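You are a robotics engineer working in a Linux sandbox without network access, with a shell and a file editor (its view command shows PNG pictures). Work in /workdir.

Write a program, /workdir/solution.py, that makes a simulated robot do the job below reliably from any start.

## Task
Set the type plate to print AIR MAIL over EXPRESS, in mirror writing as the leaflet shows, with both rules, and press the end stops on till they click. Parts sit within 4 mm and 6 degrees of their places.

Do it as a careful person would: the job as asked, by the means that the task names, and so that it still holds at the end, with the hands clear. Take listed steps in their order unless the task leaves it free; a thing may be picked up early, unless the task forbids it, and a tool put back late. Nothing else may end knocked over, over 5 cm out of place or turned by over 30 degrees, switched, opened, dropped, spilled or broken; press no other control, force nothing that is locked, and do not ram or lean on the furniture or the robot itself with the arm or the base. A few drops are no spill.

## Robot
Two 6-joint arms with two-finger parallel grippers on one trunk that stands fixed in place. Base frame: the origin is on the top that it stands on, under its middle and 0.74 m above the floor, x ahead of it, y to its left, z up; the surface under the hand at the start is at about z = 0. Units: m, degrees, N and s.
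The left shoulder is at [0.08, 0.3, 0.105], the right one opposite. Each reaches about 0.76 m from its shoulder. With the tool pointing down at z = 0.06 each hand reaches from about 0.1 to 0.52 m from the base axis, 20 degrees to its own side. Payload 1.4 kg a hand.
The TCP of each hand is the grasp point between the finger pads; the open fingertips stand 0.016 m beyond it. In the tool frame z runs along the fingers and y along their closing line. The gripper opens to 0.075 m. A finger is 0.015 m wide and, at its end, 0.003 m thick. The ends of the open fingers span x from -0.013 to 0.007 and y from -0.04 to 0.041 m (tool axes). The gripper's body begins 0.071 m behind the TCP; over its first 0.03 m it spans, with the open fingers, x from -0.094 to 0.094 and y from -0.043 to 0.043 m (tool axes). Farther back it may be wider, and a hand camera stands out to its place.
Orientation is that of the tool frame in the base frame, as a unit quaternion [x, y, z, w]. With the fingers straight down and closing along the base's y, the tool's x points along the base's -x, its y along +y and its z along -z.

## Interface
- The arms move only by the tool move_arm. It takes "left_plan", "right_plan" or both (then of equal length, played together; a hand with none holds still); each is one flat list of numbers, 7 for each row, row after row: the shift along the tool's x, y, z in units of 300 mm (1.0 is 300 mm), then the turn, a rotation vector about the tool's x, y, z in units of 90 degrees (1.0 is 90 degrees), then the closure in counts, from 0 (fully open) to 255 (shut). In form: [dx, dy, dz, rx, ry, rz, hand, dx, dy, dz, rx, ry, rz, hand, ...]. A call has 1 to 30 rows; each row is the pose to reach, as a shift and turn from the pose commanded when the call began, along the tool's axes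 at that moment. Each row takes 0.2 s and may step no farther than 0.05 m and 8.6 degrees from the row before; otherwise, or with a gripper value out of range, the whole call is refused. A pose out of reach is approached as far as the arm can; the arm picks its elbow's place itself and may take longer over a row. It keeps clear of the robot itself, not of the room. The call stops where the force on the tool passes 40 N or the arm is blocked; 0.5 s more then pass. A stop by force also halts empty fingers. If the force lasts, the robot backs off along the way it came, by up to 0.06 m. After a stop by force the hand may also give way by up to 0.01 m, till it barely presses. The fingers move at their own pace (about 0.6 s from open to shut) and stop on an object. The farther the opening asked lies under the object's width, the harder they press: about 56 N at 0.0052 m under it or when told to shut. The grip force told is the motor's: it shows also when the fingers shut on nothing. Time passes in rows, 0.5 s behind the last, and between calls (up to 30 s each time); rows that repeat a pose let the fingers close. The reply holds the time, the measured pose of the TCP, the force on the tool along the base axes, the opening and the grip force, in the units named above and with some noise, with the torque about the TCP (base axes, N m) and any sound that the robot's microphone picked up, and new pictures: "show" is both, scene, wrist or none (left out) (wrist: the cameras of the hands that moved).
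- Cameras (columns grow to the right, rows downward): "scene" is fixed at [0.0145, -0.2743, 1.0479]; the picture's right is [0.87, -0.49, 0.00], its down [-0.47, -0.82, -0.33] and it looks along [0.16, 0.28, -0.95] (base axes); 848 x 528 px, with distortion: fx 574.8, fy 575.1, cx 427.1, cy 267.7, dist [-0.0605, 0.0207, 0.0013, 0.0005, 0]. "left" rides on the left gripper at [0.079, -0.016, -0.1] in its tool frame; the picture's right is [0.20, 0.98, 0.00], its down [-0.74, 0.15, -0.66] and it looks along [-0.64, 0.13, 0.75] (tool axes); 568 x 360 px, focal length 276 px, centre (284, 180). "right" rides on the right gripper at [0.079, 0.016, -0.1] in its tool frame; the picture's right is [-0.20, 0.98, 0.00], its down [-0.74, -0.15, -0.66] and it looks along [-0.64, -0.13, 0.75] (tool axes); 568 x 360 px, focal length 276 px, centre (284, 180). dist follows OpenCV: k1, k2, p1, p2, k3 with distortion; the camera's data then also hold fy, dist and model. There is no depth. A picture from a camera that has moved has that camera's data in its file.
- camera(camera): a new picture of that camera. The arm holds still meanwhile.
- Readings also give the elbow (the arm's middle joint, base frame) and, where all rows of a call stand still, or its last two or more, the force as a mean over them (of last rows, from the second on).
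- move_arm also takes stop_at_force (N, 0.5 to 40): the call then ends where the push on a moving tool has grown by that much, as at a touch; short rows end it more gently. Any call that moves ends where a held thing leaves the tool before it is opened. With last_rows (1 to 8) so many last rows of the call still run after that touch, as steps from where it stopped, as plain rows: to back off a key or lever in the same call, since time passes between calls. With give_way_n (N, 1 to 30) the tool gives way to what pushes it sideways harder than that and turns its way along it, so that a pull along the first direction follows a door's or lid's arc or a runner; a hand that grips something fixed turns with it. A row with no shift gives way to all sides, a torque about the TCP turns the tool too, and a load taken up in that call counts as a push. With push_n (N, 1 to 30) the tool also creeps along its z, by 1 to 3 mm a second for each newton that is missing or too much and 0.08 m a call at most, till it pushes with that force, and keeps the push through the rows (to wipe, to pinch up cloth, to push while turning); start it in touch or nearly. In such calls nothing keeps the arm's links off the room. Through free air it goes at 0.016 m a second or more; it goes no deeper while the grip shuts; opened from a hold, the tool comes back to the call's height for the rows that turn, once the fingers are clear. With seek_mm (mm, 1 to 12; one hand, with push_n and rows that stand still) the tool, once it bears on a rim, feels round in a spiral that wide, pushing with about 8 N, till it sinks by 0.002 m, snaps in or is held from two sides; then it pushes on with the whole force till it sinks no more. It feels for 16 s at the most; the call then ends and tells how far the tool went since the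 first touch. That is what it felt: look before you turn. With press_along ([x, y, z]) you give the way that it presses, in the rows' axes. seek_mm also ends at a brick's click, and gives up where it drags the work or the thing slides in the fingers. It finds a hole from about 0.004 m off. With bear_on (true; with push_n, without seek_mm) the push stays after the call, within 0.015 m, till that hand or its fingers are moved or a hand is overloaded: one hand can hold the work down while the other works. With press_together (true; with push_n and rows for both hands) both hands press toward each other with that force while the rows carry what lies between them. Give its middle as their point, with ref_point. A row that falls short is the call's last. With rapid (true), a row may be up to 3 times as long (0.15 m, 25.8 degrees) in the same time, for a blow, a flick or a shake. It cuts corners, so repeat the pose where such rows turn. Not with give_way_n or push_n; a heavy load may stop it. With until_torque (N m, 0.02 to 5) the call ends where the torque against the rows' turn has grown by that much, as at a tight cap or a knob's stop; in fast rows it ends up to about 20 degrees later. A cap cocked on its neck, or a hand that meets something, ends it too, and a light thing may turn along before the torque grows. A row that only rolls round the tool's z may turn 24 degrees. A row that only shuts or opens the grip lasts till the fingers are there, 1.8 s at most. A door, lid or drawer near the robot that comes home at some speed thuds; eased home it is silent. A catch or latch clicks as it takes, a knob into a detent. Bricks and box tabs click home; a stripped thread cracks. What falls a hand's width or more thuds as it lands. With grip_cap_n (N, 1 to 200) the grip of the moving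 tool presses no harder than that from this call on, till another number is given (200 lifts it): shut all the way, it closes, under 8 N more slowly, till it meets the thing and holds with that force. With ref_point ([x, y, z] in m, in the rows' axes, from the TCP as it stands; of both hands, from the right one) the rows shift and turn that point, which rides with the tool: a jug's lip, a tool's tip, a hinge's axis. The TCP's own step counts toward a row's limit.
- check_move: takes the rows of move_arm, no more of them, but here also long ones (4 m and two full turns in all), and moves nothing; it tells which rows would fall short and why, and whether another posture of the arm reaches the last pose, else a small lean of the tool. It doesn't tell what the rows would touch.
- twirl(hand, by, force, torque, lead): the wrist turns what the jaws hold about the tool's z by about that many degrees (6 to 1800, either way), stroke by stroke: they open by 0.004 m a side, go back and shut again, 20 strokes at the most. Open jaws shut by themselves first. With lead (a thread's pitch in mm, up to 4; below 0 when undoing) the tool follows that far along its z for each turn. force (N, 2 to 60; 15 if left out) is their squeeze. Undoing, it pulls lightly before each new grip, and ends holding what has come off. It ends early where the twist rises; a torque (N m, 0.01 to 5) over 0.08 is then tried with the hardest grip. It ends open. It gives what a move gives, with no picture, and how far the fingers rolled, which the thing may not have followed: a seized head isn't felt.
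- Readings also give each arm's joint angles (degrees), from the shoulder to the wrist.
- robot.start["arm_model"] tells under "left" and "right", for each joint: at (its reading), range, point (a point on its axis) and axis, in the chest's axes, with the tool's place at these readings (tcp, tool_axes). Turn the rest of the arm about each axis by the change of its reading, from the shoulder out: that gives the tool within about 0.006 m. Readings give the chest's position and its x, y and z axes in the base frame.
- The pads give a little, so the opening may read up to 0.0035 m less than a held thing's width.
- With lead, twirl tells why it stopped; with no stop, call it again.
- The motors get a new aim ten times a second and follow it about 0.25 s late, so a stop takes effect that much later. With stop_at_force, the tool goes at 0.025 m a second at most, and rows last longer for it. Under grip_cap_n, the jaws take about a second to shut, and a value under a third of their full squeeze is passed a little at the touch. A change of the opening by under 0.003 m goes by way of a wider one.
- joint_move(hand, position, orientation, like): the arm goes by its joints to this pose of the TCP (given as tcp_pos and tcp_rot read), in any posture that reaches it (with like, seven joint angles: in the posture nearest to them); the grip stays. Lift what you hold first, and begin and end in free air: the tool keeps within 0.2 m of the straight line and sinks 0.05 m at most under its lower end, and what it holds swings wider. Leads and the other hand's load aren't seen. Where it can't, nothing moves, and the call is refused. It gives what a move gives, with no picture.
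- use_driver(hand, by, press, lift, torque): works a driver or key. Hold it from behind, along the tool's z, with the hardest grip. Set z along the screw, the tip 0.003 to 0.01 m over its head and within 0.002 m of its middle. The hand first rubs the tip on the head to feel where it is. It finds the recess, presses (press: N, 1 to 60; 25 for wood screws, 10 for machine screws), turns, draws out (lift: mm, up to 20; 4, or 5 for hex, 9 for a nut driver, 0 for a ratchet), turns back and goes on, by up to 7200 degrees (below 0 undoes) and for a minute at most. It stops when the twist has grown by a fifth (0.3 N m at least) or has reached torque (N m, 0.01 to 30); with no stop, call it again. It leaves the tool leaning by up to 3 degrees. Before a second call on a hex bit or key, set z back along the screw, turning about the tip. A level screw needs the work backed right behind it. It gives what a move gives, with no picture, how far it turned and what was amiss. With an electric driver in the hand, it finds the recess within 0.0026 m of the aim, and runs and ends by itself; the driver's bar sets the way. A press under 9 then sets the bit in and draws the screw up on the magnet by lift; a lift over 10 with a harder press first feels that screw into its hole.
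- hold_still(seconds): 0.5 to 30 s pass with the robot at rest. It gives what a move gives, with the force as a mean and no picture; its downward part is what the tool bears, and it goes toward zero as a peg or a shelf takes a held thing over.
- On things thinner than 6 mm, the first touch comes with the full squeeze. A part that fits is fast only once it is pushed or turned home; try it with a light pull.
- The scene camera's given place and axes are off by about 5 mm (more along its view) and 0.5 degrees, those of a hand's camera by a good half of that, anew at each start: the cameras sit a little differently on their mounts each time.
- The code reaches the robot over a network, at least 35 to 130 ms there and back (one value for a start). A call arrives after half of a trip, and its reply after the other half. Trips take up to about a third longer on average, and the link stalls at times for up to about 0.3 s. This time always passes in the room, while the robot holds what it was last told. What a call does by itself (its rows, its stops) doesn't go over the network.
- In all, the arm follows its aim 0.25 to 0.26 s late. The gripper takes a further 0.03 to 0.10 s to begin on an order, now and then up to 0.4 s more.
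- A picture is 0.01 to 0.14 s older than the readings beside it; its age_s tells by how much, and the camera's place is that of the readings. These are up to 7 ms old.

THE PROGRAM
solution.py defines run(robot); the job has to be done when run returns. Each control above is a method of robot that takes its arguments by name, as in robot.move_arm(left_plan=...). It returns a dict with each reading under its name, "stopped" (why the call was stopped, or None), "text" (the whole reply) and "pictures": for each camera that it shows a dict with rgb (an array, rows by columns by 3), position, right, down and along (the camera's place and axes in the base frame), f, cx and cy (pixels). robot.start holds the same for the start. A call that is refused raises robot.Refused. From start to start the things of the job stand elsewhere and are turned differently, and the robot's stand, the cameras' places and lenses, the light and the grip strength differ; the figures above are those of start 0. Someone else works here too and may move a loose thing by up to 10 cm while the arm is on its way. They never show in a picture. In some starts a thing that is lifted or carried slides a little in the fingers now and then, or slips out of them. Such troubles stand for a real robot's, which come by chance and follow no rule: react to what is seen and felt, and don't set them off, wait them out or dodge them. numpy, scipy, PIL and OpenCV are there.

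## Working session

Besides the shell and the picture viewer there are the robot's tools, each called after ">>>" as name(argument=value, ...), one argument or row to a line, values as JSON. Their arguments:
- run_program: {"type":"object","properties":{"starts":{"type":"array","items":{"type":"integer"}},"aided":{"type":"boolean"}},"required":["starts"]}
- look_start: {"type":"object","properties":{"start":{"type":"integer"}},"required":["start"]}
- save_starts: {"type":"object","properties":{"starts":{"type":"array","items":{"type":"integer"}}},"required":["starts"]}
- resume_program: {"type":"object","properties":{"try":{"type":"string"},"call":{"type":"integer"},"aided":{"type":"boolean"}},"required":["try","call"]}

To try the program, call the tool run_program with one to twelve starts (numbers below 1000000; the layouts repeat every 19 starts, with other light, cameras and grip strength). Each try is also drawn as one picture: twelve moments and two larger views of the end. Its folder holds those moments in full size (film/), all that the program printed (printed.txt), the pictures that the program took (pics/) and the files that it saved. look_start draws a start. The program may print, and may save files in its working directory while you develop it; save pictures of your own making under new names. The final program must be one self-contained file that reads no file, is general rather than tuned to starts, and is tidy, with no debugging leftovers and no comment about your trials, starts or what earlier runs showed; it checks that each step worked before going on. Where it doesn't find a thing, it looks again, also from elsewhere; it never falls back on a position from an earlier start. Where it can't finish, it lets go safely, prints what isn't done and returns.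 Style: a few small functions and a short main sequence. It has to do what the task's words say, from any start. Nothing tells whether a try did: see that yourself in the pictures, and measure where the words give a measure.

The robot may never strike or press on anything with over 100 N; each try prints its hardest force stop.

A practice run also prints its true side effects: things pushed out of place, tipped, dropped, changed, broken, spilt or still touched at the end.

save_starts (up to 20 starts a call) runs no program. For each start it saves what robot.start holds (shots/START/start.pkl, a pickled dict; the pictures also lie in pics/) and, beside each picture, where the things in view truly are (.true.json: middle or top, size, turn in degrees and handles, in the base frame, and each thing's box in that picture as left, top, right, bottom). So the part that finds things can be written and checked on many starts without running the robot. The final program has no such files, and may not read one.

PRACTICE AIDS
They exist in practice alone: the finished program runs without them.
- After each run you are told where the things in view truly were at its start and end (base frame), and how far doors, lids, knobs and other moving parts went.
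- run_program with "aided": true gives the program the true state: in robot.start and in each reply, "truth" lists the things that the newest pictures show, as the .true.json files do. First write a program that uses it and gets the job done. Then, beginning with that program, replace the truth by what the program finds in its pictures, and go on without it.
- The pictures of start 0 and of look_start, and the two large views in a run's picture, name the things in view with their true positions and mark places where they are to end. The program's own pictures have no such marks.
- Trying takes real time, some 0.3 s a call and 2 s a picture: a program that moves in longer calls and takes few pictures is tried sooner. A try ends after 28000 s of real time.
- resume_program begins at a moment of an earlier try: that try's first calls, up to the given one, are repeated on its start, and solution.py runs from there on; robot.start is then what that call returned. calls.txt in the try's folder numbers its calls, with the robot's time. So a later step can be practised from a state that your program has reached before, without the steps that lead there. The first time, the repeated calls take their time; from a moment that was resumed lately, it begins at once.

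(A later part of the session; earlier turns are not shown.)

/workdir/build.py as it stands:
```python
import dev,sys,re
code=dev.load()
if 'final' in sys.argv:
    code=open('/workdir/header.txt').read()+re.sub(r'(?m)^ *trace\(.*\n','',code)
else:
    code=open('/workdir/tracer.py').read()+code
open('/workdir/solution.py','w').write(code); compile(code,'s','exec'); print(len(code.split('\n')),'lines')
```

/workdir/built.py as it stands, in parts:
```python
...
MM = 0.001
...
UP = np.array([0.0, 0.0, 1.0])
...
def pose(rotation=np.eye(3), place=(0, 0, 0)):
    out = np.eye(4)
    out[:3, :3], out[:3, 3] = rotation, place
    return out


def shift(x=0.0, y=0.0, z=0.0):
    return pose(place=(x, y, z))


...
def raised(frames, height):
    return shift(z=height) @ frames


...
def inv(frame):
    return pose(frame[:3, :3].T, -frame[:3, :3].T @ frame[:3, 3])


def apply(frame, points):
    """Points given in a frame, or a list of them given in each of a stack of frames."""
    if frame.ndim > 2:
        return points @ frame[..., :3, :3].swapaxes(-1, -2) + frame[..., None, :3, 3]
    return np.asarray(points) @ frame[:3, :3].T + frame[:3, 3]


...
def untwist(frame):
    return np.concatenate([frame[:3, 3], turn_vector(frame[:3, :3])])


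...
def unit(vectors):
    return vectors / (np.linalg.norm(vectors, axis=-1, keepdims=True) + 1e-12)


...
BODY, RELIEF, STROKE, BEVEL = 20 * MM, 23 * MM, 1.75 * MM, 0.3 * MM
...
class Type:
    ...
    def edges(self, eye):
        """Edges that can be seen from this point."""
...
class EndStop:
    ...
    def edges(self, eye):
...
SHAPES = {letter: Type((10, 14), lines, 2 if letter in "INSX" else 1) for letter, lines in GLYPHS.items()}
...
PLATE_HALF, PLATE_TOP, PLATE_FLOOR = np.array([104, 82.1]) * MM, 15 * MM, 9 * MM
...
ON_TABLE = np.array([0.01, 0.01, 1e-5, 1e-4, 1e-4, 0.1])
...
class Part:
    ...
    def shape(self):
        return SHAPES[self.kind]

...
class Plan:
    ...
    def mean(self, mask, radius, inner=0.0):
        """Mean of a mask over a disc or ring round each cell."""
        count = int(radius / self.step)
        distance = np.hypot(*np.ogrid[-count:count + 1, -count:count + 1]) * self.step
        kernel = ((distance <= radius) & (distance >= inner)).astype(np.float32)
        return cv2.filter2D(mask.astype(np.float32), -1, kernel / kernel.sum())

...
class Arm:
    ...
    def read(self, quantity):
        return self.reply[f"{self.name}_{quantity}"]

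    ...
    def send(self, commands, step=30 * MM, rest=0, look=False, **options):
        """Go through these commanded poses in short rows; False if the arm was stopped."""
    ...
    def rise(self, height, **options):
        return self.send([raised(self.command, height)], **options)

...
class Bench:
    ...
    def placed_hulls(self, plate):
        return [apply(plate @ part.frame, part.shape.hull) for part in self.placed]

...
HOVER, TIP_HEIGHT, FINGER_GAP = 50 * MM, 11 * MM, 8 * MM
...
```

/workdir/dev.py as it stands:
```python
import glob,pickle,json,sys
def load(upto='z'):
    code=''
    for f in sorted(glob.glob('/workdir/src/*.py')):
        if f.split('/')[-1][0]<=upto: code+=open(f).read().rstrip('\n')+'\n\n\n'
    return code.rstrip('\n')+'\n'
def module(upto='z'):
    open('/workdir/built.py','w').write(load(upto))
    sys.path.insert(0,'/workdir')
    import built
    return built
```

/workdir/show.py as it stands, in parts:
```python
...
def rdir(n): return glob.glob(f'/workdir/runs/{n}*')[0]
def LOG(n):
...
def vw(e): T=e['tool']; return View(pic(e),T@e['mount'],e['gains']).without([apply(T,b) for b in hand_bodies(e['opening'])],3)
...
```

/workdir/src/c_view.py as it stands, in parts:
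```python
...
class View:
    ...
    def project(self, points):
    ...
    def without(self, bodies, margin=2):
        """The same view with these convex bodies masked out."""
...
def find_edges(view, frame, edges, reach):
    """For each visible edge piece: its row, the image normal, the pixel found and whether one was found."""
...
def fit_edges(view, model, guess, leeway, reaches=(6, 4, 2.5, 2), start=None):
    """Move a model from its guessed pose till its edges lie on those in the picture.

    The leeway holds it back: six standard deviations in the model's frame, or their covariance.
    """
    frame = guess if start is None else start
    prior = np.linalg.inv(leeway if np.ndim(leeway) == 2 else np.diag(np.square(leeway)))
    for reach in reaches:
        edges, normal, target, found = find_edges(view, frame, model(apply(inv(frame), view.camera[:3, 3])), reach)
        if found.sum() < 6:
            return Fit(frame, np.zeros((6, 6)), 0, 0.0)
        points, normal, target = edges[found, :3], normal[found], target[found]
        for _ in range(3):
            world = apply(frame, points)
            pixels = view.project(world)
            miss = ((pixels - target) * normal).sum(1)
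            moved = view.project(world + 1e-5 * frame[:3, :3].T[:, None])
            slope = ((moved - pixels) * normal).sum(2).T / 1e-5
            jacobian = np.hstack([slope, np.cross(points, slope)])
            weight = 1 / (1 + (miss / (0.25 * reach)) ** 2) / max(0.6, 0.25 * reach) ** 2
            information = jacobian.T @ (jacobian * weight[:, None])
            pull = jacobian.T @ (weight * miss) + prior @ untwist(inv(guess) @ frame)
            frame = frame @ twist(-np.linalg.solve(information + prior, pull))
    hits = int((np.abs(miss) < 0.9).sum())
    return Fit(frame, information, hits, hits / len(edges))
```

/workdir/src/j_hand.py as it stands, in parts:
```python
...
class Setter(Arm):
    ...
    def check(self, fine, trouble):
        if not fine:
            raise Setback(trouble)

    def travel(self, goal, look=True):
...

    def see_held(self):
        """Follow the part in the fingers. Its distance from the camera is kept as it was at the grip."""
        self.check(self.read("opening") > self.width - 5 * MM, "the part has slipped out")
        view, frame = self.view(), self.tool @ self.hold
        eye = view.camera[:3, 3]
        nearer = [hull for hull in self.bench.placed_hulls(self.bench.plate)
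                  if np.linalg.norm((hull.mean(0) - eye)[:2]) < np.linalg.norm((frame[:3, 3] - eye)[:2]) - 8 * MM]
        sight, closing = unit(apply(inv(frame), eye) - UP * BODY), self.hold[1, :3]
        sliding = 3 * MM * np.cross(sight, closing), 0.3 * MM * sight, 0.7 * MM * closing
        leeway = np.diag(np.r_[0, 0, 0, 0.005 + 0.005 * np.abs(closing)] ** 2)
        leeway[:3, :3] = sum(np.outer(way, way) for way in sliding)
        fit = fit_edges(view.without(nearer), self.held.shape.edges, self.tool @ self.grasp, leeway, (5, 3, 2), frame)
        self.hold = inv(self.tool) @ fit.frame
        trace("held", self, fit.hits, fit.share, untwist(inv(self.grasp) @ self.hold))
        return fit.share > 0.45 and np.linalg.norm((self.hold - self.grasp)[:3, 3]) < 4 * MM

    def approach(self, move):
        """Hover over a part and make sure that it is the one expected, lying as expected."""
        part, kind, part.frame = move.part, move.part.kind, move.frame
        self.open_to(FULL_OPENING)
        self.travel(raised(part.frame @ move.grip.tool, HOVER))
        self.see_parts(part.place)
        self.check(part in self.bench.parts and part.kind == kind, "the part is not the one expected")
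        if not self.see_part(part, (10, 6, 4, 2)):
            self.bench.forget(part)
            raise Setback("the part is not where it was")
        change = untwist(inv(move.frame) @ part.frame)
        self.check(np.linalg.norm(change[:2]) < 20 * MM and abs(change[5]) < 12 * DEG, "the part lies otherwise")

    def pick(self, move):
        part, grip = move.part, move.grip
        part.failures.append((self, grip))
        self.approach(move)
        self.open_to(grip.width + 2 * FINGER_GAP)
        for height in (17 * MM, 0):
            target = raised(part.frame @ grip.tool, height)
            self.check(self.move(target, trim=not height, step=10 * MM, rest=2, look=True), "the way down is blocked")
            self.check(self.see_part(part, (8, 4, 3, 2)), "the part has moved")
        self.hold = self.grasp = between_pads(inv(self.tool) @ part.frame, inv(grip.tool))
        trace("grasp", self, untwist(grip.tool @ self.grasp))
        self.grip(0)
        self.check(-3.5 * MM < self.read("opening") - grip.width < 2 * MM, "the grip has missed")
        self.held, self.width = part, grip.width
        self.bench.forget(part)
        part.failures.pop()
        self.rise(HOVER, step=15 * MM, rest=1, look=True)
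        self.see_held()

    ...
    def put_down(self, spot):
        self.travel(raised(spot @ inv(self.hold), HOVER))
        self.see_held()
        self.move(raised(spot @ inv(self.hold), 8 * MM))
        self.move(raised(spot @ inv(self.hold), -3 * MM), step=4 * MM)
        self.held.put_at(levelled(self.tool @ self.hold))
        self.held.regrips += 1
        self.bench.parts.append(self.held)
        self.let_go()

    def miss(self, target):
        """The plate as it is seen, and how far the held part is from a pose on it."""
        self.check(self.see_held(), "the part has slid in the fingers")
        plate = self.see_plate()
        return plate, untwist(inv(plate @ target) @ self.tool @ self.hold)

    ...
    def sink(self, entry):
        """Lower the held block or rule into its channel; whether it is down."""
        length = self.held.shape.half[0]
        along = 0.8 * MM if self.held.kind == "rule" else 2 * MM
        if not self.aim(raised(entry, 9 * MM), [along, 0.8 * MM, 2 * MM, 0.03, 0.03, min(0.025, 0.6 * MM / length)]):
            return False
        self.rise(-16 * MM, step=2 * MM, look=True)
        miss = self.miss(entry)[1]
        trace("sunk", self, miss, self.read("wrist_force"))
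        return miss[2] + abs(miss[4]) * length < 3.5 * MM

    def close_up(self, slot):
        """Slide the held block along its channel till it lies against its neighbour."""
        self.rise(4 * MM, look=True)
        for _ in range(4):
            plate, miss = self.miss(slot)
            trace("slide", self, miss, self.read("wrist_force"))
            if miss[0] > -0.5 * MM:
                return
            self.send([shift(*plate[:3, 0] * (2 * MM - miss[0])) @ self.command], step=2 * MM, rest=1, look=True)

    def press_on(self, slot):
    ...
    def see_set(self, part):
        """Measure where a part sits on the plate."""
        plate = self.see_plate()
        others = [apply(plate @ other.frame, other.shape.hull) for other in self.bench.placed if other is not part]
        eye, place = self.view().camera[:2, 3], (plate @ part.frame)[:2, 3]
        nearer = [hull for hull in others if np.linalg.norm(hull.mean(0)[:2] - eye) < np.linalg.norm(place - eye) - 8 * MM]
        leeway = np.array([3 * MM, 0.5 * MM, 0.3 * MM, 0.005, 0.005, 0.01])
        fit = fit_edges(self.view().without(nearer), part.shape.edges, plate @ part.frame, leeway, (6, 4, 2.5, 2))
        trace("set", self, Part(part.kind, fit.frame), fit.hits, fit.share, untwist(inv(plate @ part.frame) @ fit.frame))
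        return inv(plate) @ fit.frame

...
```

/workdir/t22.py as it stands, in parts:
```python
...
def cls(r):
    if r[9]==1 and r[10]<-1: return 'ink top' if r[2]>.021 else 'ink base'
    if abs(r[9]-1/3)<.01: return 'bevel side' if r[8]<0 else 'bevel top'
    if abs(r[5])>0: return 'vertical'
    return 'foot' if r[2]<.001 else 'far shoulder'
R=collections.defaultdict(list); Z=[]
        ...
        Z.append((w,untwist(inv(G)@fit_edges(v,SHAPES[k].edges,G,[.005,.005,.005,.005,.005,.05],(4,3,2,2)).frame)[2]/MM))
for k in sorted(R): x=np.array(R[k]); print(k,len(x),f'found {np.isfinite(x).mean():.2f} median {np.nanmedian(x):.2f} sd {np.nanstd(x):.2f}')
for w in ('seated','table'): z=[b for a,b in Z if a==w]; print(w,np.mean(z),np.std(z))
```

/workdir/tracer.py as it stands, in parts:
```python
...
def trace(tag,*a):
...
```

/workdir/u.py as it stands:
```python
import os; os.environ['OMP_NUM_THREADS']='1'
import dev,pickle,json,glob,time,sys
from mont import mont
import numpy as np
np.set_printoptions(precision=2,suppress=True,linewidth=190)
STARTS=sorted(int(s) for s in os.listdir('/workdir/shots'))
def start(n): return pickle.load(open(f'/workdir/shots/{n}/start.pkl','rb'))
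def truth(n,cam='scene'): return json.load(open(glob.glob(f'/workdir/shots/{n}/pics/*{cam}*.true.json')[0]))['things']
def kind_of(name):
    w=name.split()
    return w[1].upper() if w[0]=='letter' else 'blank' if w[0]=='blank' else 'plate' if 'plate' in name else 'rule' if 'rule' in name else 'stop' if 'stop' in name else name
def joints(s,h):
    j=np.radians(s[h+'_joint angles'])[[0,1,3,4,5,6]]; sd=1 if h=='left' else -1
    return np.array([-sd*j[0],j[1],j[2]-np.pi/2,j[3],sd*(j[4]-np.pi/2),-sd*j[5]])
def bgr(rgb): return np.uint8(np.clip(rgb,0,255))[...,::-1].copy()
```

```bash
cd /workdir; python3 - <<'E'
from show import *
L=LOG('016')
T=open(rdir('016')+'/trace.txt').read().split('\n')
for e in L[27:42]+L[66:80]+L[98:114]+L[151:175]:
    if e['tag'] in('plate','slide','sunk'): print(T[e['n']][:90], (e['plate'][:2,3]*1000).round(1), (e['tool'][:3,3]*1000).round(1))
last=None
for e in L:
    if 'plate' in e and e['plate'] is not None:
        p=e['plate'][:2,3]*1000
        if last is None or np.linalg.norm(p-last)>2: print(e['n'],e['tag'],p.round(1),end='; '); last=p
E
python3 show.py 016 4 2 "(170,60,400,260)" 28 40 42 68 77 79 111 113
```

```text
27 plate L t=47.1 69 0.99 [-0.4  0.3 -0.5 -0.1 -0.1  0. ] [311.6  34.8] [338.4 -34.3  37.6]
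28 sunk L t=47.1 [ 0.4 -0.3  0.7 -0.1 -0.3 -0.1] [0.6, -1.3, 3.8] [311.7  34.9] [338.1 -34.6  38. ]
30 plate L t=48.0 70 1.00 [ 0.  -0.1 -0.  -0.1 -0.1  0. ] [311.7  34.9] [338.  -34.6  38.2]
31 slide L t=48.0 [-4.6 -0.1  0.8 -0.  -0.2 -0.2] [-0.4, 0.5, 3.1] [311.7  34.9] [338.1 -34.6  38.2]
33 plate L t=49.6 70 0.99 [ 1.  -1.2 -0.2 -0.  -0.1 -0.2] [311.7  34.9] [336.7 -36.4  38. ]
34 slide L t=49.6 [-4.1 -0.2  0.8 -0.5  0.2  0.3] [0.0, 1.6, 1.8] [311.5  34.8] [337.9 -35.5  38.1]
36 plate L t=51.3 67 1.00 [ 0.5 -0.4 -0.1  0.  -0.1  0. ] [311.5  34.8] [337.6 -38.   38.3]
37 slide L t=51.3 [-2.4 -0.6  0.8 -0.7  0.9  0.6] [-1.1, 3.3, 2.0] [311.4  34.7] [338.  -37.6  38.3]
39 plate L t=52.7 65 1.00 [ 0.4 -0.3 -0.1 -0.1 -0.1 -0.1] [311.4  34.7] [337.6 -38.2  38.5]
40 slide L t=52.7 [-2.5 -0.5  0.9 -0.8  1.6  0.7] [-1.6, 3.9, 1.4] [311.4  34.7] [337.9 -37.9  38.5]
41 plate L t=58.2 43 1.00 [ 0.2 -0.   0.1 -0.1 -0.2  0.1] [311.4  34.7] [341.5 -53.2  60.5]
67 plate R t=102.0 75 0.87 [-0.1 -0.1 -0.3 -0.1 -0.1  0.1] [311.7  35. ] [337.6 -21.5  35.5]
68 sunk R t=102.0 [-0.2 -0.6 -0.9 -0.2 -0.2  0.1] [1.4, 0.2, 6.6] [311.7  35.2] [337.7 -21.5  35.7]
70 plate R t=102.8 74 0.86 [ 0.1 -0.2  0.2 -0.   0.  -0. ] [311.7  35.2] [337.5 -21.3  36. ]
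71 slide R t=102.8 [-6.6 -0.5 -0.8 -0.1 -0.2  0.1] [0.8, 0.0, 1.6] [311.7  35.1] [337.7 -21.3  35.9]
73 plate R t=104.7 74 0.85 [ 1.2  1.5 -0.2 -0.1 -0.1 -0.2] [311.7  35.1] [339.1 -23.7  35.7]
74 slide R t=104.7 [-5.9 -0.1 -0.7  0.5  0.5  0.3] [1.2, 1.3, 2.2] [311.9  34.8] [338.  -22.8  35.8]
76 plate R t=106.3 70 0.83 [-0.   0.1 -0.1 -0.1 -0.1  0. ] [311.9  34.8] [338.3 -29.8  35.9]
77 slide R t=106.3 [ 1.1  0.  -0.6  0.6  1.   0.4] [-0.2, 2.4, 1.9] [311.9  35.2] [338.2 -29.5  36. ]
78 plate R t=110.0 67 0.78 [-0.5 -0.5  0.2 -0.2 -0.   0.1] [311.9  35.2] [335.9 -37.9  58.6]
98 plate L t=141.3 86 0.99 [-0.1 -0.1 -0.5 -0.1  0.   0. ] [311.9  35.3] [337.8   5.9  35.2]
99 sunk L t=141.3 [ 0.8 -0.5 -0.2  0.1 -0.1  0.1] [0.0, -1.2, 6.4] [311.9  35.3] [337.8   5.8  35.6]
101 plate L t=142.1 86 0.99 [-0.4  0.2  0.1 -0.  -0.   0.1] [311.9  35.3] [338.2   6.1  35.9]
102 slide L t=142.1 [-4.1 -0.1 -0.1  0.1 -0.2  0.1] [-0.1, 0.1, 1.4] [312.   35.4] [338.    5.9  35.8]
104 plate L t=143.8 88 1.00 [ 0.9 -1.1  0.  -0.1  0.  -0.2] [312.   35.4] [336.9   2.6  35.8]
105 slide L t=143.8 [-2.  -0.1 -0.1 -0.1  0.   0.3] [0.0, 1.6, 0.5] [311.8  35.2] [337.9   3.4  35.8]
107 plate L t=145.0 86 0.98 [ 0.2 -0.3  0.1 -0.  -0.  -0. ] [311.8  35.2] [337.7   1.6  36.1]
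108 slide L t=145.0 [-0.6 -0.3  0.  -0.2  0.6  0.4] [-0.7, 1.5, 2.0] [311.8  35.2] [338.    1.8  36. ]
110 plate L t=146.2 88 1.00 [ 0.4 -0.2 -0.1 -0.1 -0.  -0. ] [311.8  35.2] [337.7   1.1  36. ]
111 slide L t=146.2 [-0.5 -0.1  0.  -0.1  1.1  0.5] [-1.0, 2.4, 1.5] [311.8  35.1] [337.9   1.4  36.1]
112 plate L t=151.5 63 0.98 [ 0.6 -0.1  0.2 -0.  -0.  -0. ] [311.8  35.1] [339.4  -7.9  58.7]
152 plate L t=225.3 91 1.00 [-0.7  0.6 -0.4 -0.   0.   0.1] [311.7  35. ] [338.6  27.2  36.1]
153 sunk L t=225.3 [ 0.2 -0.3  0.1  0.1  0.1 -0. ] [-0.7, 0.2, 5.2] [311.8  35.2] [338.   26.6  36.4]
155 plate L t=226.1 90 0.99 [-0.2  0.1  0.1 -0.  -0.   0. ] [311.8  35.2] [338.1  26.8  36.7]
156 slide L t=226.1 [-5.6 -0.1  0.1  0.1  0.1 -0. ] [-0.8, 0.2, 0.4] [311.8  35.3] [338.   26.7  36.6]
158 plate L t=227.8 88 0.98 [ 1.1 -1.2  0.  -0.   0.  -0.2] [311.8  35.3] [336.9  22.5  36.8]
159 slide L t=227.8 [-2.9 -0.3  0.3 -0.1  0.3  0.2] [-1.2, 0.3, -0.1] [311.6  35. ] [337.9  23.4  36.8]
170 plate L t=267.5 66 0.94 [-0.  -0.1 -0.2  0.1  0.1 -0.1] [311.6  35. ] [336.5  27.1  82.4]
0 survey [304.4   5.1]; 10 part [311.3  34.6]; 
```

View /workdir/v/m.png

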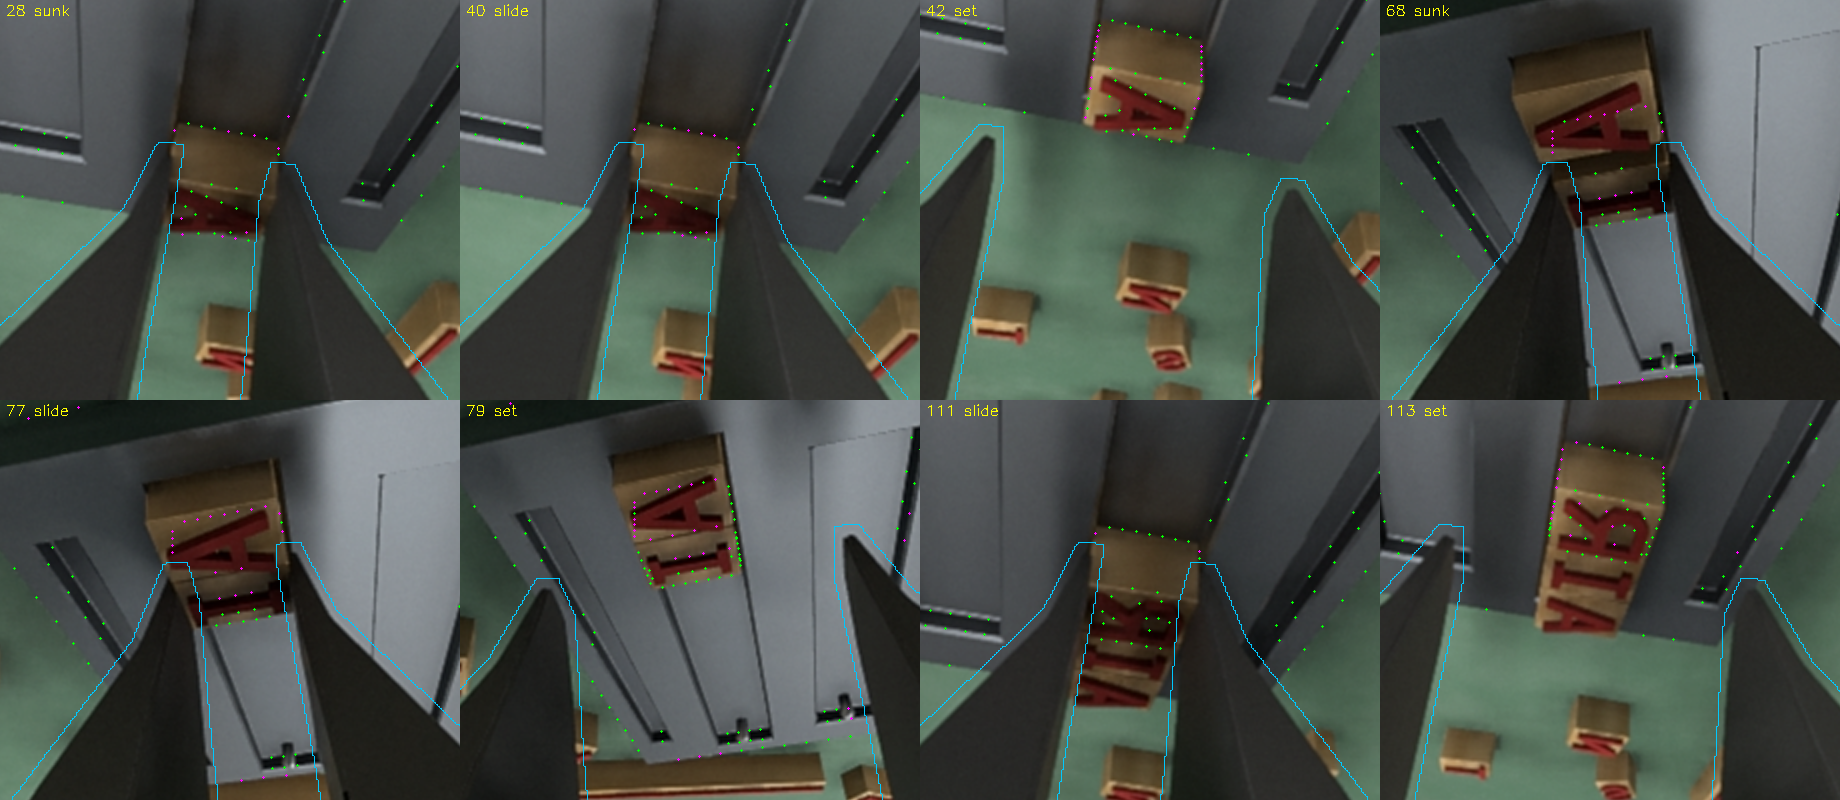

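```bash
cd /workdir; sed -n '4,10p;154,215p' runs/016_start0/trace.txt | grep -v -E "^[0-9]{3} (plate|survey|way)" | cut -c1-130 | head -60; python3 show.py 016 4 3 "(210,100,360,240)" 119 125 128 136 137 139 151 160
```

```text
3 way round L t=21.8 107 126
4 plate L t=21.8 126 1.00 [ 6.4  3.1 -0.9 -0.2  0.  -0.9]
5 way round L t=23.6 135 109
6 plate L t=23.6 135 0.99 [-0.6  0.  -0.1  0.1  0.  -0.1]
7 way round L t=26.5 80 65
8 plate L t=26.5 80 1.00 [-29.3   6.7   0.2  -0.2  -0.3   0.6]
9 move A cost 0.01 left (0.413,0.279,-15) lean 15 w 28 spot None
153 sunk L t=225.3 [ 0.2 -0.3  0.1  0.1  0.1 -0. ] [-0.7, 0.2, 5.2]
154 held L t=226.1 11 0.61 [ 0.5 -0.4  0.6  0.  -0.1 -0. ]
156 slide L t=226.1 [-5.6 -0.1  0.1  0.1  0.1 -0. ] [-0.8, 0.2, 0.4]
157 held L t=227.8 9 0.50 [ 0.5 -0.5  0.6  0.  -0.2 -0. ]
159 slide L t=227.8 [-2.9 -0.3  0.3 -0.1  0.3  0.2] [-1.2, 0.3, -0.1]
160 held L t=229.2 7 0.39 [ 0.6 -0.4  0.7  0.  -0.2 -0. ]
161 held L t=238.1 17 0.94 [ 0.4 -0.1  0.4 -0.   0.   0. ]
163 move blank cost 0.01 left (0.120,0.540,-0) lean 15 w 28 spot None
164 part L t=253.8 blank(0.122,0.540,0) 44 1.00 [-2.6 -0.5  3.6  0.4 -0.9 -2. ]
165 part L t=255.7 blank(0.120,0.539,-3) 43 0.98 [ 0.1 -0.3  0.6 -1.4 -0.9 -0.6]
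166 part L t=257.1 blank(0.121,0.539,-3) 44 1.00 [ 0.1 -0.9  0.  -1.9 -0.4 -0.9]
167 grasp L t=257.1 [-0.   0.  -0.4  0.  -0.1  0. ]
168 held L t=260.1 15 0.88 [ 0.7  0.   0.8 -0.  -0.   0. ]
169 held L t=267.5 10 0.59 [ 0.6  0.   0.8 -0.   0.1  0. ]
171 held L t=269.1 7 0.41 [ 0.6  0.1  0.8 -0.   0.1  0. ]
172 held L t=276.6 16 0.94 [ 0.7  0.   0.8 -0.  -0.   0. ]
174 move blank cost 0.01 left (0.120,0.540,-0) lean 15 w 28 spot None
175 part L t=291.7 blank(0.120,0.539,5) 42 1.00 [-2.1  0.6  3.3  1.2 -1.3 -3.3]
176 part L t=293.5 blank(0.119,0.539,1) 43 0.98 [ 0.1 -0.2  0.  -0.4 -0.8 -1.2]
177 part L t=295.0 blank(0.119,0.539,-0) 43 0.98 [ 0.9 -0.1 -0.8 -1.2 -0.3 -0.9]
178 grasp L t=295.0 [ 0.1  0.   0.1  0.  -0.1  0. ]
179 held L t=298.0 13 0.76 [ 0.4 -0.   0.4 -0.  -0.   0. ]
180 held L t=305.4 7 0.41 [ 0.5  0.   0.7 -0.  -0.1  0. ]
181 held L t=312.9 12 0.71 [ 0.4 -0.   0.4 -0.  -0.   0. ]
183 move blank cost 0.01 left (0.119,0.541,-0) lean 15 w 28 spot None
184 part L t=328.1 blank(0.119,0.540,5) 41 0.98 [-1.2  0.7  2.5  1.8 -1.  -3.3]
185 part L t=329.9 blank(0.119,0.540,-1) 44 1.00 [ 0.6  0.4 -0.4 -0.7 -0.8 -0.3]
186 part L t=331.4 blank(0.119,0.540,-1) 44 1.00 [ 0.8 -0.7 -0.5 -1.4 -0.2 -0.8]
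187 grasp L t=331.4 [-0.2  0.  -1.3  0.  -0.   0. ]
188 held L t=334.4 12 0.63 [ 0.4 -0.1  0.4 -0.   0.1  0. ]
189 held L t=341.8 7 0.37 [ 0.5  0.   0.7 -0.  -0.   0. ]
190 held L t=349.3 12 0.63 [ 0.4 -0.1  0.4 -0.   0.1 -0. ]
192 move blank cost 0.01 left (0.120,0.541,-0) lean 15 w 28 spot None
193 part L t=364.6 blank(0.120,0.541,5) 42 1.00 [-1.5  0.1  2.3  1.4 -1.2 -3.4]
194 part L t=366.5 blank(0.119,0.540,-1) 44 1.00 [ 0.3 -0.3 -0.6 -1.4 -0.7 -0.7]
195 part L t=367.9 blank(0.119,0.540,-1) 44 1.00 [ 1.3 -0.4 -1.2 -1.6 -0.2 -0.6]
196 grasp L t=367.9 [ 0.2  0.   1.2  0.  -0.1  0. ]
197 held L t=370.9 12 0.71 [ 0.1 -0.1 -0.  -0.  -0.1  0. ]
198 held L t=378.4 7 0.41 [ 0.  -0.1  0.1 -0.  -0.1  0. ]
199 held L t=385.9 14 0.82 [ 0.1 -0.1 -0.  -0.  -0.1  0. ]
201 move blank cost 0.01 left (0.120,0.541,-0) lean 15 w 28 spot None
202 part L t=401.3 blank(0.120,0.541,0) 44 1.00 [-0.7 -0.2  1.2 -0.5 -0.9 -0.5]
203 part L t=403.2 blank(0.120,0.541,-1) 44 1.00 [-0.  -0.6 -0.3 -1.1 -0.6 -0.2]
204 part L t=404.6 blank(0.119,0.541,-1) 42 0.95 [ 0.7 -0.3 -0.9 -1.6 -0.1 -1.2]
205 grasp L t=404.6 [-0.1  0.  -0.7  0.  -0.1  0. ]
206 held L t=407.6 12 0.63 [ 0.2 -0.1  0.2 -0.   0.1  0. ]
207 held L t=415.0 6 0.32 [ 0.5  0.   0.7 -0.  -0.1  0. ]
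208 held L t=422.6 12 0.63 [ 0.2 -0.1  0.3 -0.   0.1  0. ]
210 move blank cost 0.01 left (0.120,0.541,-0) lean 15 w 28 spot None
211 part L t=437.6 blank(0.119,0.541,0) 44 1.00 [ 0.4 -0.4  0.8 -0.7 -0.8 -0.5]
212 part L t=439.5 blank(0.120,0.540,-1) 43 0.98 [ 0.5 -0.5  0.  -0.8 -0.4 -0.6]
213 part L t=440.9 blank(0.120,0.540,-1) 42 0.95 [ 0.1 -0.4 -0.6 -1.2  0.  -0.6]
214 grasp L t=440.9 [ 0.2  0.   0.8  0.  -0.1  0. ]
```

View /workdir/v/m.png

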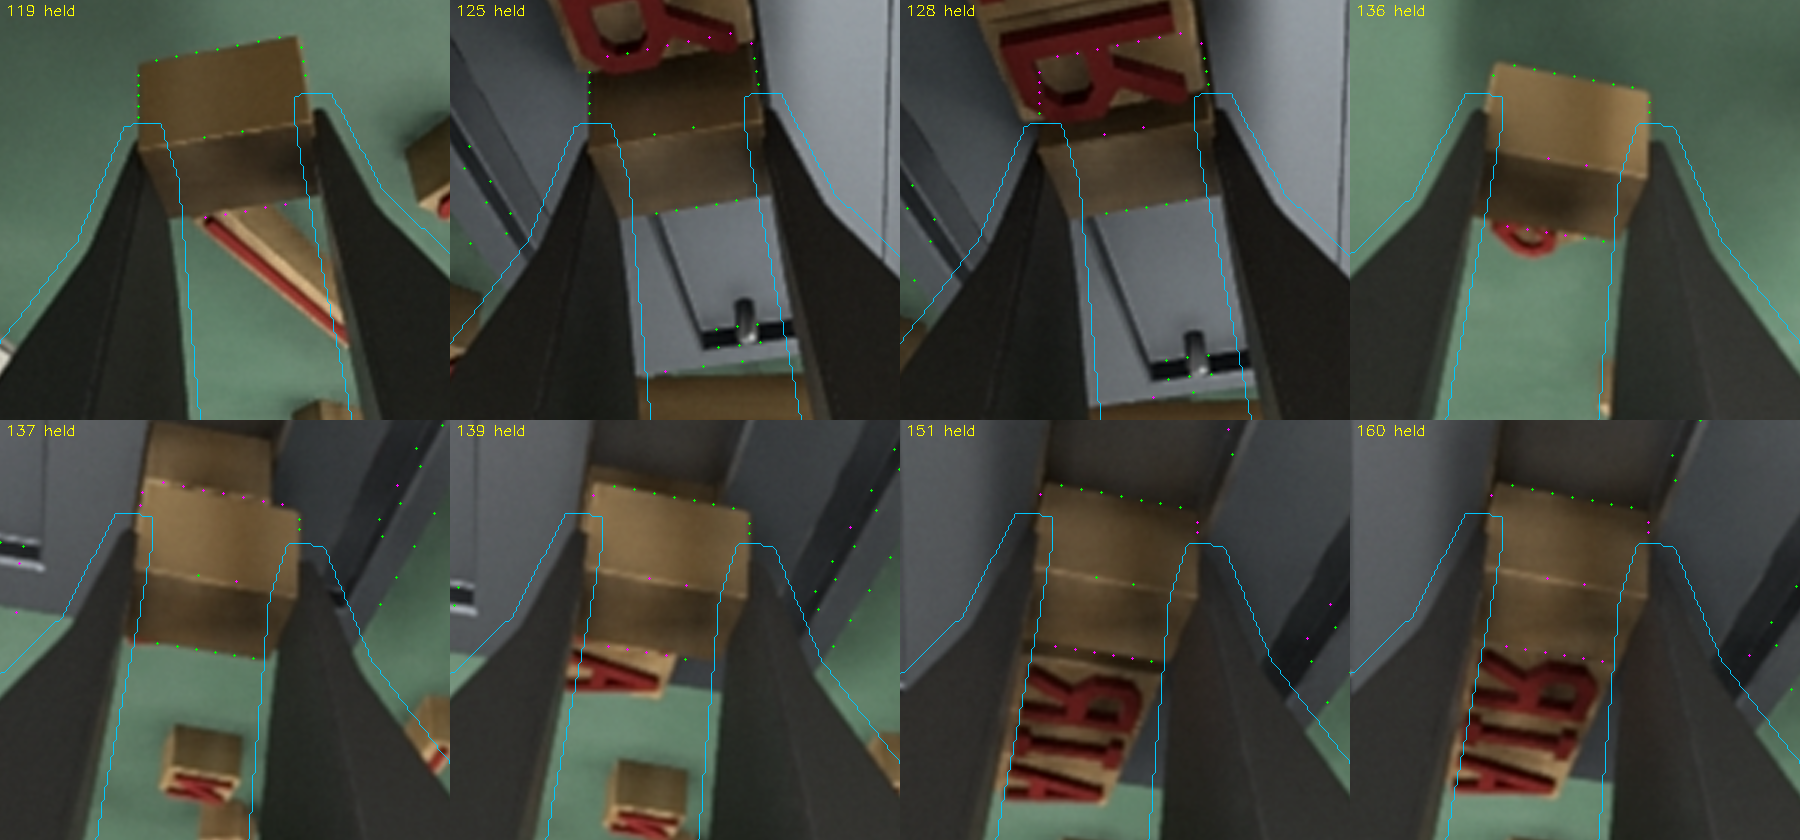

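```bash
cd /workdir; python3 - <<'E'
s=open('src/j_hand.py').read()
a=s.index('    def see_held('); b=s.index('    def approach(')
s=s[:a]+'''    def view_of(self, frame, plate):
        """The present view without the set parts that stand before this pose."""
        view = self.view()
        eye = view.camera[:2, 3]
        nearest = np.linalg.norm(frame[:2, 3] - eye) - 8 * MM
        return view.without([hull for hull in self.bench.placed_hulls(plate) if np.linalg.norm(hull.mean(0)[:2] - eye) < nearest])

    def see_held(self, widely=False):
        """Follow the part in the fingers, at the distance from the camera that it had at the grip; whether it has stayed."""
        self.check(self.read("opening") > self.width - 5 * MM, "the part has slipped out")
        frame, grasp = self.tool @ self.hold, self.tool @ self.grasp
        view = self.view_of(frame, self.bench.plate)
        sight, closing = unit(apply(inv(frame), view.camera[:3, 3]) - UP * BODY), self.hold[1, :3]
        across = np.cross(sight, closing)
        leeway = np.diag(np.r_[0, 0, 0, 0.005 + 0.005 * np.abs(closing)] ** 2)
        leeway[:3, :3] = sum(np.outer(way, way) for way in (3 * MM * across, 0.3 * MM * sight, 0.7 * MM * closing))
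        fits = [fit_edges(view, self.held.shape.edges, grasp, leeway, (5, 3, 2), frame @ shift(*across * slide * MM))
                for slide in ((0, -3, 3, -6, 6, -9, 9) if widely else (0,))]
        fit = max(fits, key=lambda fit: fit.hits if fit is not fits[0] else 1.3 * fit.hits + 3)
        self.hold = inv(self.tool) @ fit.frame
        trace("held", self, [fit.hits for fit in fits], fit.share, untwist(inv(self.grasp) @ self.hold))
        return np.linalg.norm((self.hold - self.grasp)[:3, 3]) < 4 * MM and (fit.share > 0.25 or not widely)

'''+s[b:]
s=s.replace('''        self.rise(HOVER, step=15 * MM, rest=1, look=True)
        self.see_held()''','''        self.rise(HOVER, step=15 * MM, rest=1, look=True)
        self.see_held(widely=True)''')
s=s.replace('''        self.travel(raised(spot @ inv(self.hold), HOVER))
        self.see_held()''','''        self.travel(raised(spot @ inv(self.hold), HOVER))
        self.see_held(widely=True)''')
s=s.replace('''        self.check(self.see_held(), "the part has slid in the fingers")
        plate''','''        self.check(self.see_held(widely=target[2, 3] > PLATE_FLOOR + RELIEF), "the part has slid in the fingers")
        plate''')
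s=s.replace('''        self.miss(entry)
        seat''','''        self.miss(raised(entry, HOVER))
        seat''')
a=s.index('        others = [apply(plate @ other.frame'); b=s.index('        leeway = np.array([3 * MM')
s=s[:a]+s[b:]
s=s.replace("fit_edges(self.view().without(nearer), part.shape.edges","fit_edges(self.view_of(plate @ part.frame, plate), part.shape.edges")
s=s.replace('''        for _ in range(4):
            plate, miss = self.miss(slot)
            trace("slide", self, miss, self.read("wrist_force"))
            if miss[0] > -0.5 * MM:
                return
            self.send([shift(*plate[:3, 0] * (2 * MM - miss[0])) @ self.command], step=2 * MM, rest=1, look=True)
''','''        for _ in range(3):
            plate, miss = self.miss(slot)
            trace("slide", self, miss, self.read("wrist_force"))
            if miss[0] > -0.7 * MM:
                return
            self.send([shift(*plate[:3, 0] * (2 * MM - miss[0])) @ self.command], step=2 * MM, rest=1, look=True)
''')
open('src/j_hand.py','w').write(s)
E
python3 build.py
cat > tr.sh <<'E'
#!/bin/bash
# tr.sh RUN regex [from] [to]
grep -E "^[0-9]+ ($2)" runs/$1*/trace.txt | awk -v a=${3:-0} -v b=${4:-99999} '$1>=a && $1<=b' | sed -E 's/ +/ /g; s/\[ /[/g; s/ \]/]/g' | cut -c1-${W:-170}
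E
chmod +x tr.sh
```

```text
1541 lines
```

>>> run_program(
  starts=[0],
)

```text
start 0: the program ran to its end; ended at 726 s after 371 calls; force stops 0; side effects: none; picture: runs/017_start0/film.png
truly, at the start (base frame, m): type plate middle [0.31, 0.0, 0.011], turned -90.0 degrees; letter a type block middle [0.433, 0.103, 0.012], turned -48.0 degrees; letter i type block middle [0.332, -0.412, 0.012], turned 22.0 degrees; letter r type block middle [0.269, 0.234, 0.012], turned -133.0 degrees; blank type block middle [0.427, -0.328, 0.01], turned 73.0 degrees; letter m type block middle [0.19, 0.047, 0.012], turned 34.0 degrees; letter a type block middle [0.419, 0.274, 0.012], turned -14.0 degrees; letter i type block middle [0.467, 0.351, 0.012], turned -58.0 degrees; letter l type block middle [0.232, 0.163, 0.012], turned -139.0 degrees; letter e type block middle [0.382, -0.359, 0.012], turned -10.0 degrees; letter x type block middle [0.453, 0.017, 0.012], turned 150.0 degrees; letter p type block middle [0.173, -0.117, 0.012], turned 129.0 degrees; letter r type block middle [0.255, 0.359, 0.012], turned -62.0 degrees; letter e type block middle [0.501, -0.072, 0.012], turned 25.0 degrees; letter s type block middle [0.225, -0.23, 0.012], turned 123.0 degrees; letter s type block middle [0.397, -0.23, 0.012], turned 25.0 degrees
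truly, at the end (base frame, m): type plate middle [0.3, -0.033, 0.011], turned -89.0 degrees; letter a type block middle [0.329, -0.114, 0.021], turned -89.0 degrees; letter i type block middle [0.328, -0.094, 0.021], turned 91.0 degrees; letter r type block middle [0.275, -0.045, 0.021], turned -88.0 degrees; blank type block middle [0.327, -0.054, 0.019], turned 91.0 degrees; letter m type block middle [0.326, -0.034, 0.021], turned -89.0 degrees; letter a type block middle [0.326, -0.014, 0.021], turned -89.0 degrees; letter i type block middle [0.326, 0.006, 0.021], turned -89.0 degrees; letter l type block middle [0.325, 0.027, 0.021], turned -89.0 degrees; letter e type block middle [0.276, -0.106, 0.021], turned -89.0 degrees; letter x type block middle [0.276, -0.086, 0.021], turned 91.0 degrees; letter p type block middle [0.275, -0.066, 0.021], turned -89.0 degrees; letter r type block middle [0.327, -0.074, 0.021], turned -89.0 degrees; letter e type block middle [0.274, -0.025, 0.021], turned -89.0 degrees; letter s type block middle [0.274, -0.004, 0.021], turned -89.0 degrees; letter s type block middle [0.273, 0.017, 0.021], turned 90.0 degrees
rule: the plate is not where it was
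Not set: rule, stop, stop
```

```bash
cd /workdir; n=$(grep -n "move rule" runs/017_start0/trace.txt | head -1 | cut -d: -f1); W=400 ./tr.sh 017 "move|aim|sunk|set|held|part|plate|grasp|survey" $((n-1)) | head -70; ./tr.sh 017 "set|sunk" 0 $n
```

```text
504 move rule cost 0.01 left (0.371,0.179,-14) lean 15 w 10 spot None
505 part L t=658.3 rule(0.366,0.183,-13) 88 0.86 [3.5 -0.4 6. 1.7 -0.2 -0.2]
506 part L t=660.1 rule(0.370,0.182,-14) 91 0.87 [-1.3 0.9 2.7 1.4 0.1 0.2]
507 part L t=661.5 rule(0.370,0.183,-14) 92 0.88 [-0.5 -0.6 1.4 0.9 -0.3 -0.1]
508 grasp L t=661.5 [0.9 0. 1.5 0. -0.2 0.]
509 held L t=664.6 [26, 27, 26, 27, 26, 27, 27] 0.93 [0. -0.1 -0. 0.3 -0.2 0.]
510 held L t=668.0 [27, 27, 26, 25, 26, 26, 23] 0.93 [-0.2 -0.5 -0.2 0.1 -0. -0.1]
511 plate L t=668.0 36 1.00 [-0.7 -0.9 -0.5 0.1 -0.1 0.1]
512 held L t=669.5 [25, 25, 27, 24, 27, 24, 24] 0.89 [-0.2 -0.5 -0.2 0. 0. -0.1]
513 plate L t=669.5 35 1.00 [-0.5 -0.6 0.5 0. -0.2 0.1]
514 aim L t=669.5 [-0.1 -0.5 -1.7 -0.3 0.5 -0.2]
515 held L t=670.9 [27] 0.96 [-0.2 -0.5 -0.2 0.1 0. -0.1]
516 plate L t=670.9 30 1.00 [-2.1 0. 0.1 0.1 -0.3 0.2]
517 aim L t=670.9 [3.7 0. 2.3 0.2 0.1 -0.4]
518 held L t=672.2 [27] 0.96 [-0.2 -0.3 -0.2 0.2 -0. -0.]
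519 plate L t=672.2 31 1.00 [1.2 -0.2 -0. 0. -0.1 -0.1]
520 aim L t=672.2 [1.4 -0.1 -0.1 0.5 -0.5 -0.1]
521 held L t=673.4 [28] 0.97 [-0.2 -0.5 -0.2 0. 0. -0.2]
522 plate L t=673.4 34 1.00 [0.4 0.6 -0.7 -0.2 0.1 -0.1]
523 aim L t=673.4 [-2.5 -1.5 0.3 -0.1 -0. 0.1]
524 held L t=674.6 [27] 0.93 [-0.3 -0.6 -0.3 -0.1 0.1 -0.1]
525 plate L t=674.6 33 1.00 [0.6 -0.5 -0.3 -0.2 0.1 -0.2]
526 aim L t=674.6 [-2.3 -0.7 -1.1 -0.5 0.3 0.2]
527 held L t=675.9 [28] 1.00 [-0.3 -0.5 -0.3 -0. 0.1 -0.2]
528 plate L t=675.9 33 1.00 [-0.4 -0.2 -0. -0.1 -0. 0.1]
529 aim L t=675.9 [-1.1 -0.9 -1.1 -0.5 0.5 -0.]
530 held L t=677.1 [29] 1.00 [-0.4 -0.6 -0.3 -0.1 0.1 -0.1]
531 plate L t=677.1 32 1.00 [0.5 -0.4 0.1 0.1 -0. -0.1]
532 aim L t=677.1 [-1.3 -0.7 -1.4 -0.7 0.4 0.]
533 held L t=679.6 [23] 0.82 [-0.5 -0.6 -0.5 -0.1 0.3 -0.1]
534 plate L t=679.6 30 1.00 [0.2 -0.3 -0.8 -0.1 -0. -0.1]
535 sunk L t=679.6 [-0.9 -0.6 1.5 -0.1 0.1 0.] [0.7, -0.7, 5.3]
536 plate L t=683.9 43 1.00 [0.6 -0.4 0.4 0.2 0.1 -0.1]
537 set L t=683.9 rule(0.363,-0.024,-89) 90 0.86 [-1.2 0.5 0.1 0.3 -0.1 -0.]
538 move rule cost 0.27 right (0.447,-0.183,-85) lean 15 w 10 spot None
539 part R t=700.5 rule(0.447,-0.187,-86) 98 0.98 [-1.8 0. 6.5 0.7 -0.5 0.9]
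540 part R t=702.4 rule(0.447,-0.183,-85) 103 0.98 [1.8 -0.2 3.5 0.3 -0.2 -0.1]
541 part R t=703.8 rule(0.446,-0.183,-85) 101 0.96 [1.5 -0.3 1.4 0. -0.6 -0.2]
542 grasp R t=703.8 [0.1 -0. 0.5 -0. -0. 0.]
543 held R t=706.9 [28, 28, 28, 28, 28, 28, 28] 0.93 [-0.4 -0.4 0.8 -0.1 0.1 0.]
544 held R t=710.3 [28, 27, 28, 28, 28, 28, 28] 0.93 [-0.5 -0.4 0.9 -0.2 0.2 -0.1]
545 plate R t=710.3 13 1.00 [-0.2 -1.3 0.4 0. 0. 0.1]
546 held R t=715.0 [28, 28, 28, 28, 28, 28, 28] 0.93 [-0.4 -0.4 0.8 -0.2 0. -0.]
547 survey plate (0.650,-0.266,-105) I(0.364,0.042,175) N(0.365,-0.161,85) T(0.300,-0.221,-90) rule(0.306,-0.496,151) stop(0.208,-0.360,0) stop(0.100,0.120,0) 1.7199236
548 move rule cost 1000.01 right (0.306,-0.496,-29) lean 15 w 10 spot None
25 sunk L t=43.8 [0.8 -0. -0.1 -0.2 -0.3 -0.3] [0.3, 0.2, 5.2]
36 set L t=52.7 A(0.322,-0.107,-89) 40 0.78 [-1.8 -0.1 0.2 0. -0.1 0.1]
71 sunk R t=99.4 [-0.8 0.1 -0.9 0.2 0.6 -0.2] [1.0, 0.0, 3.0]
79 set R t=105.9 I(0.321,-0.090,-89) 20 0.95 [1.2 -0.3 -0. -0. -0. 0.1]
102 sunk L t=137.8 [1.3 -0.4 -0.6 -0. -0. -0.] [0.4, -0.7, 3.6]
113 set L t=145.5 R(0.321,-0.067,-89) 38 0.72 [-1. -0.7 0.1 0. -0.1 0.2]
130 sunk R t=176.0 [-0.9 0.1 -1.5 0.4 0. 0.2] [0.6, 0.5, 5.8]
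141 set R t=184.2 blank(0.321,-0.051,-89) 12 0.92 [2.3 -0.4 0. 0. 0. 0.1]
165 sunk L t=243.6 [0.2 -0.4 -0.1 0.2 0. 0.1] [-0.2, 0.4, 6.4]
176 set L t=251.8 M(0.320,-0.027,-89) 36 0.71 [-0.6 -0.4 0.1 -0. -0. 0.4]
193 sunk L t=272.1 [0.9 0. 0.5 -0.1 0. -0.3] [-0.7, -0.4, 5.5]
204 set L t=279.8 A(0.320,-0.007,-89) 33 0.63 [0.4 0.1 0.2 0. -0.1 0.1]
224 sunk L t=302.4 [0.3 0.4 -0.4 0. -0.2 -0.] [0.4, -0.3, 4.9]
235 set L t=310.4 I(0.319,0.013,-90) 37 0.69 [-0.2 -0.2 0.2 -0.1 -0.1 -0.6]
255 sunk R t=344.0 [1.6 -0. -1.1 0.1 -0.1 0.1] [0.4, -0.7, 5.1]
266 set R t=352.9 L(0.320,0.031,-89) 11 0.85 [2.2 0.1 -0. -0. 0. 0.1]
290 sunk L t=415.4 [1.2 -0.2 -0.4 0.2 -0.2 0.1] [0.0, -1.0, 5.6]
301 set L t=424.3 E(0.270,-0.099,-89) 48 0.86 [-1.4 -0.1 0.1 -0.1 -0.1 -0.5]
324 sunk L t=445.6 [1.1 -0.7 1.4 0.1 -0.3 -0.3] [0.1, -0.9, 6.0]
335 set L t=454.8 X(0.269,-0.078,-89) 34 0.64 [-1.5 -0.1 0.2 0. -0.1 0.2]
352 sunk R t=486.4 [-0.3 -0.1 -1.3 -0.1 -0.6 -0.] [-0.7, -0.5, 6.5]
363 set R t=494.6 P(0.269,-0.062,-89) 12 0.71 [1.7 -0.1 0. -0. 0. 0.1]
380 sunk R t=514.5 [-1.4 -0.1 -1.1 -0.5 0.4 -0.] [-0.2, -0.2, 4.6]
391 set R t=522.4 R(0.268,-0.038,-89) 4 0.31 [-1.2 -0.4 -0. 0. 0. -0.]
418 sunk R t=570.1 [0.3 0.1 -0.9 0.1 -0.3 0.1] [-0.7, -0.1, 5.9]
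429 set R t=578.4 E(0.268,-0.021,-89) 18 0.86 [1.7 -0.5 -0.1 -0. -0. 0.2]
455 sunk R t=607.1 [-0.3 -0.5 -0.1 -0.1 0.2 -0.1] [0.3, -0.8, 5.0]
466 set R t=614.8 S(0.268,-0.000,-89) 23 0.77 [1.5 -0.2 -0. -0. -0. 0.4]
495 sunk R t=639.2 [-0.3 -0.2 0.2 0.1 0.8 -0.1] [0.4, 0.0, 2.3]
503 set R t=645.7 S(0.268,0.021,-89) 25 0.81 [0.1 -0.4 0. -0.1 0. 0.3]
```

```bash
cd /workdir; cat > t24.py <<'E'
from show import *
import collections
def cls(r):
    if r[9]==1 and r[10]<-1: return 'ink top' if r[2]>.021 else 'ink base'
    ax='x' if abs(r[6])>abs(r[7]) else 'y'
    if abs(r[9]-1/3)<.01: return 'bevel '+ax
    if abs(r[5])>0: return 'vertical'
    return ('foot ' if r[2]<.001 else 'far shoulder ')+ax
R=collections.defaultdict(list)
for n in sys.argv[1:]:
  for e in LOG(n):
    if e['tag']!='part': continue
    v=vw(e); k=e['kind']; G=e['frame']
    if k=='stop': continue
    f=fit_edges(v,SHAPES[k].edges,G,ON_TABLE,(8,4,3,2,2))
    ed,nn,t,ff=find_edges(v,f.frame,SHAPES[k].edges(apply(inv(f.frame),v.camera[:3,3])),2.5); r=((t-v.project(apply(f.frame,ed[:,:3])))*nn).sum(1)*np.linalg.norm(apply(f.frame,ed[:,:3])-v.camera[:3,3],axis=1)/276/MM
    for row,x,ok in zip(ed,r,ff): R[k=='rule',cls(row)].append(x if ok else np.nan)
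for k in sorted(R): x=np.array(R[k]); print(k,len(x),f'found {np.isfinite(x).mean():.2f} median {np.nanmedian(x):.2f} sd {np.nanstd(x):.2f}')
E
python3 t24.py 017; python3 show.py 017 3 1.1 None 505 507 532 537 539 545
```

```text
(False, 'bevel x') 216 found 0.96 median 0.14 sd 0.22
(False, 'bevel y') 86 found 0.79 median 0.16 sd 0.31
(False, 'far shoulder x') 165 found 1.00 median -0.16 sd 0.26
(False, 'far shoulder y') 281 found 1.00 median 0.08 sd 0.29
(False, 'foot x') 378 found 1.00 median -0.22 sd 0.25
(False, 'foot y') 215 found 1.00 median 0.11 sd 0.26
(False, 'ink base') 409 found 0.99 median -0.16 sd 0.32
(False, 'ink top') 427 found 1.00 median -0.12 sd 0.23
(False, 'vertical') 756 found 1.00 median 0.07 sd 0.17
(True, 'bevel x') 6 found 1.00 median 0.04 sd 0.09
(True, 'bevel y') 72 found 0.75 median 0.33 sd 0.57
(True, 'far shoulder y') 144 found 0.98 median 0.18 sd 0.14
(True, 'foot x') 8 found 1.00 median -0.18 sd 0.09
(True, 'foot y') 142 found 1.00 median -0.01 sd 0.21
(True, 'ink base') 84 found 1.00 median 0.02 sd 0.17
(True, 'ink top') 84 found 1.00 median -0.24 sd 0.15
(True, 'vertical') 82 found 1.00 median 0.07 sd 0.16
```

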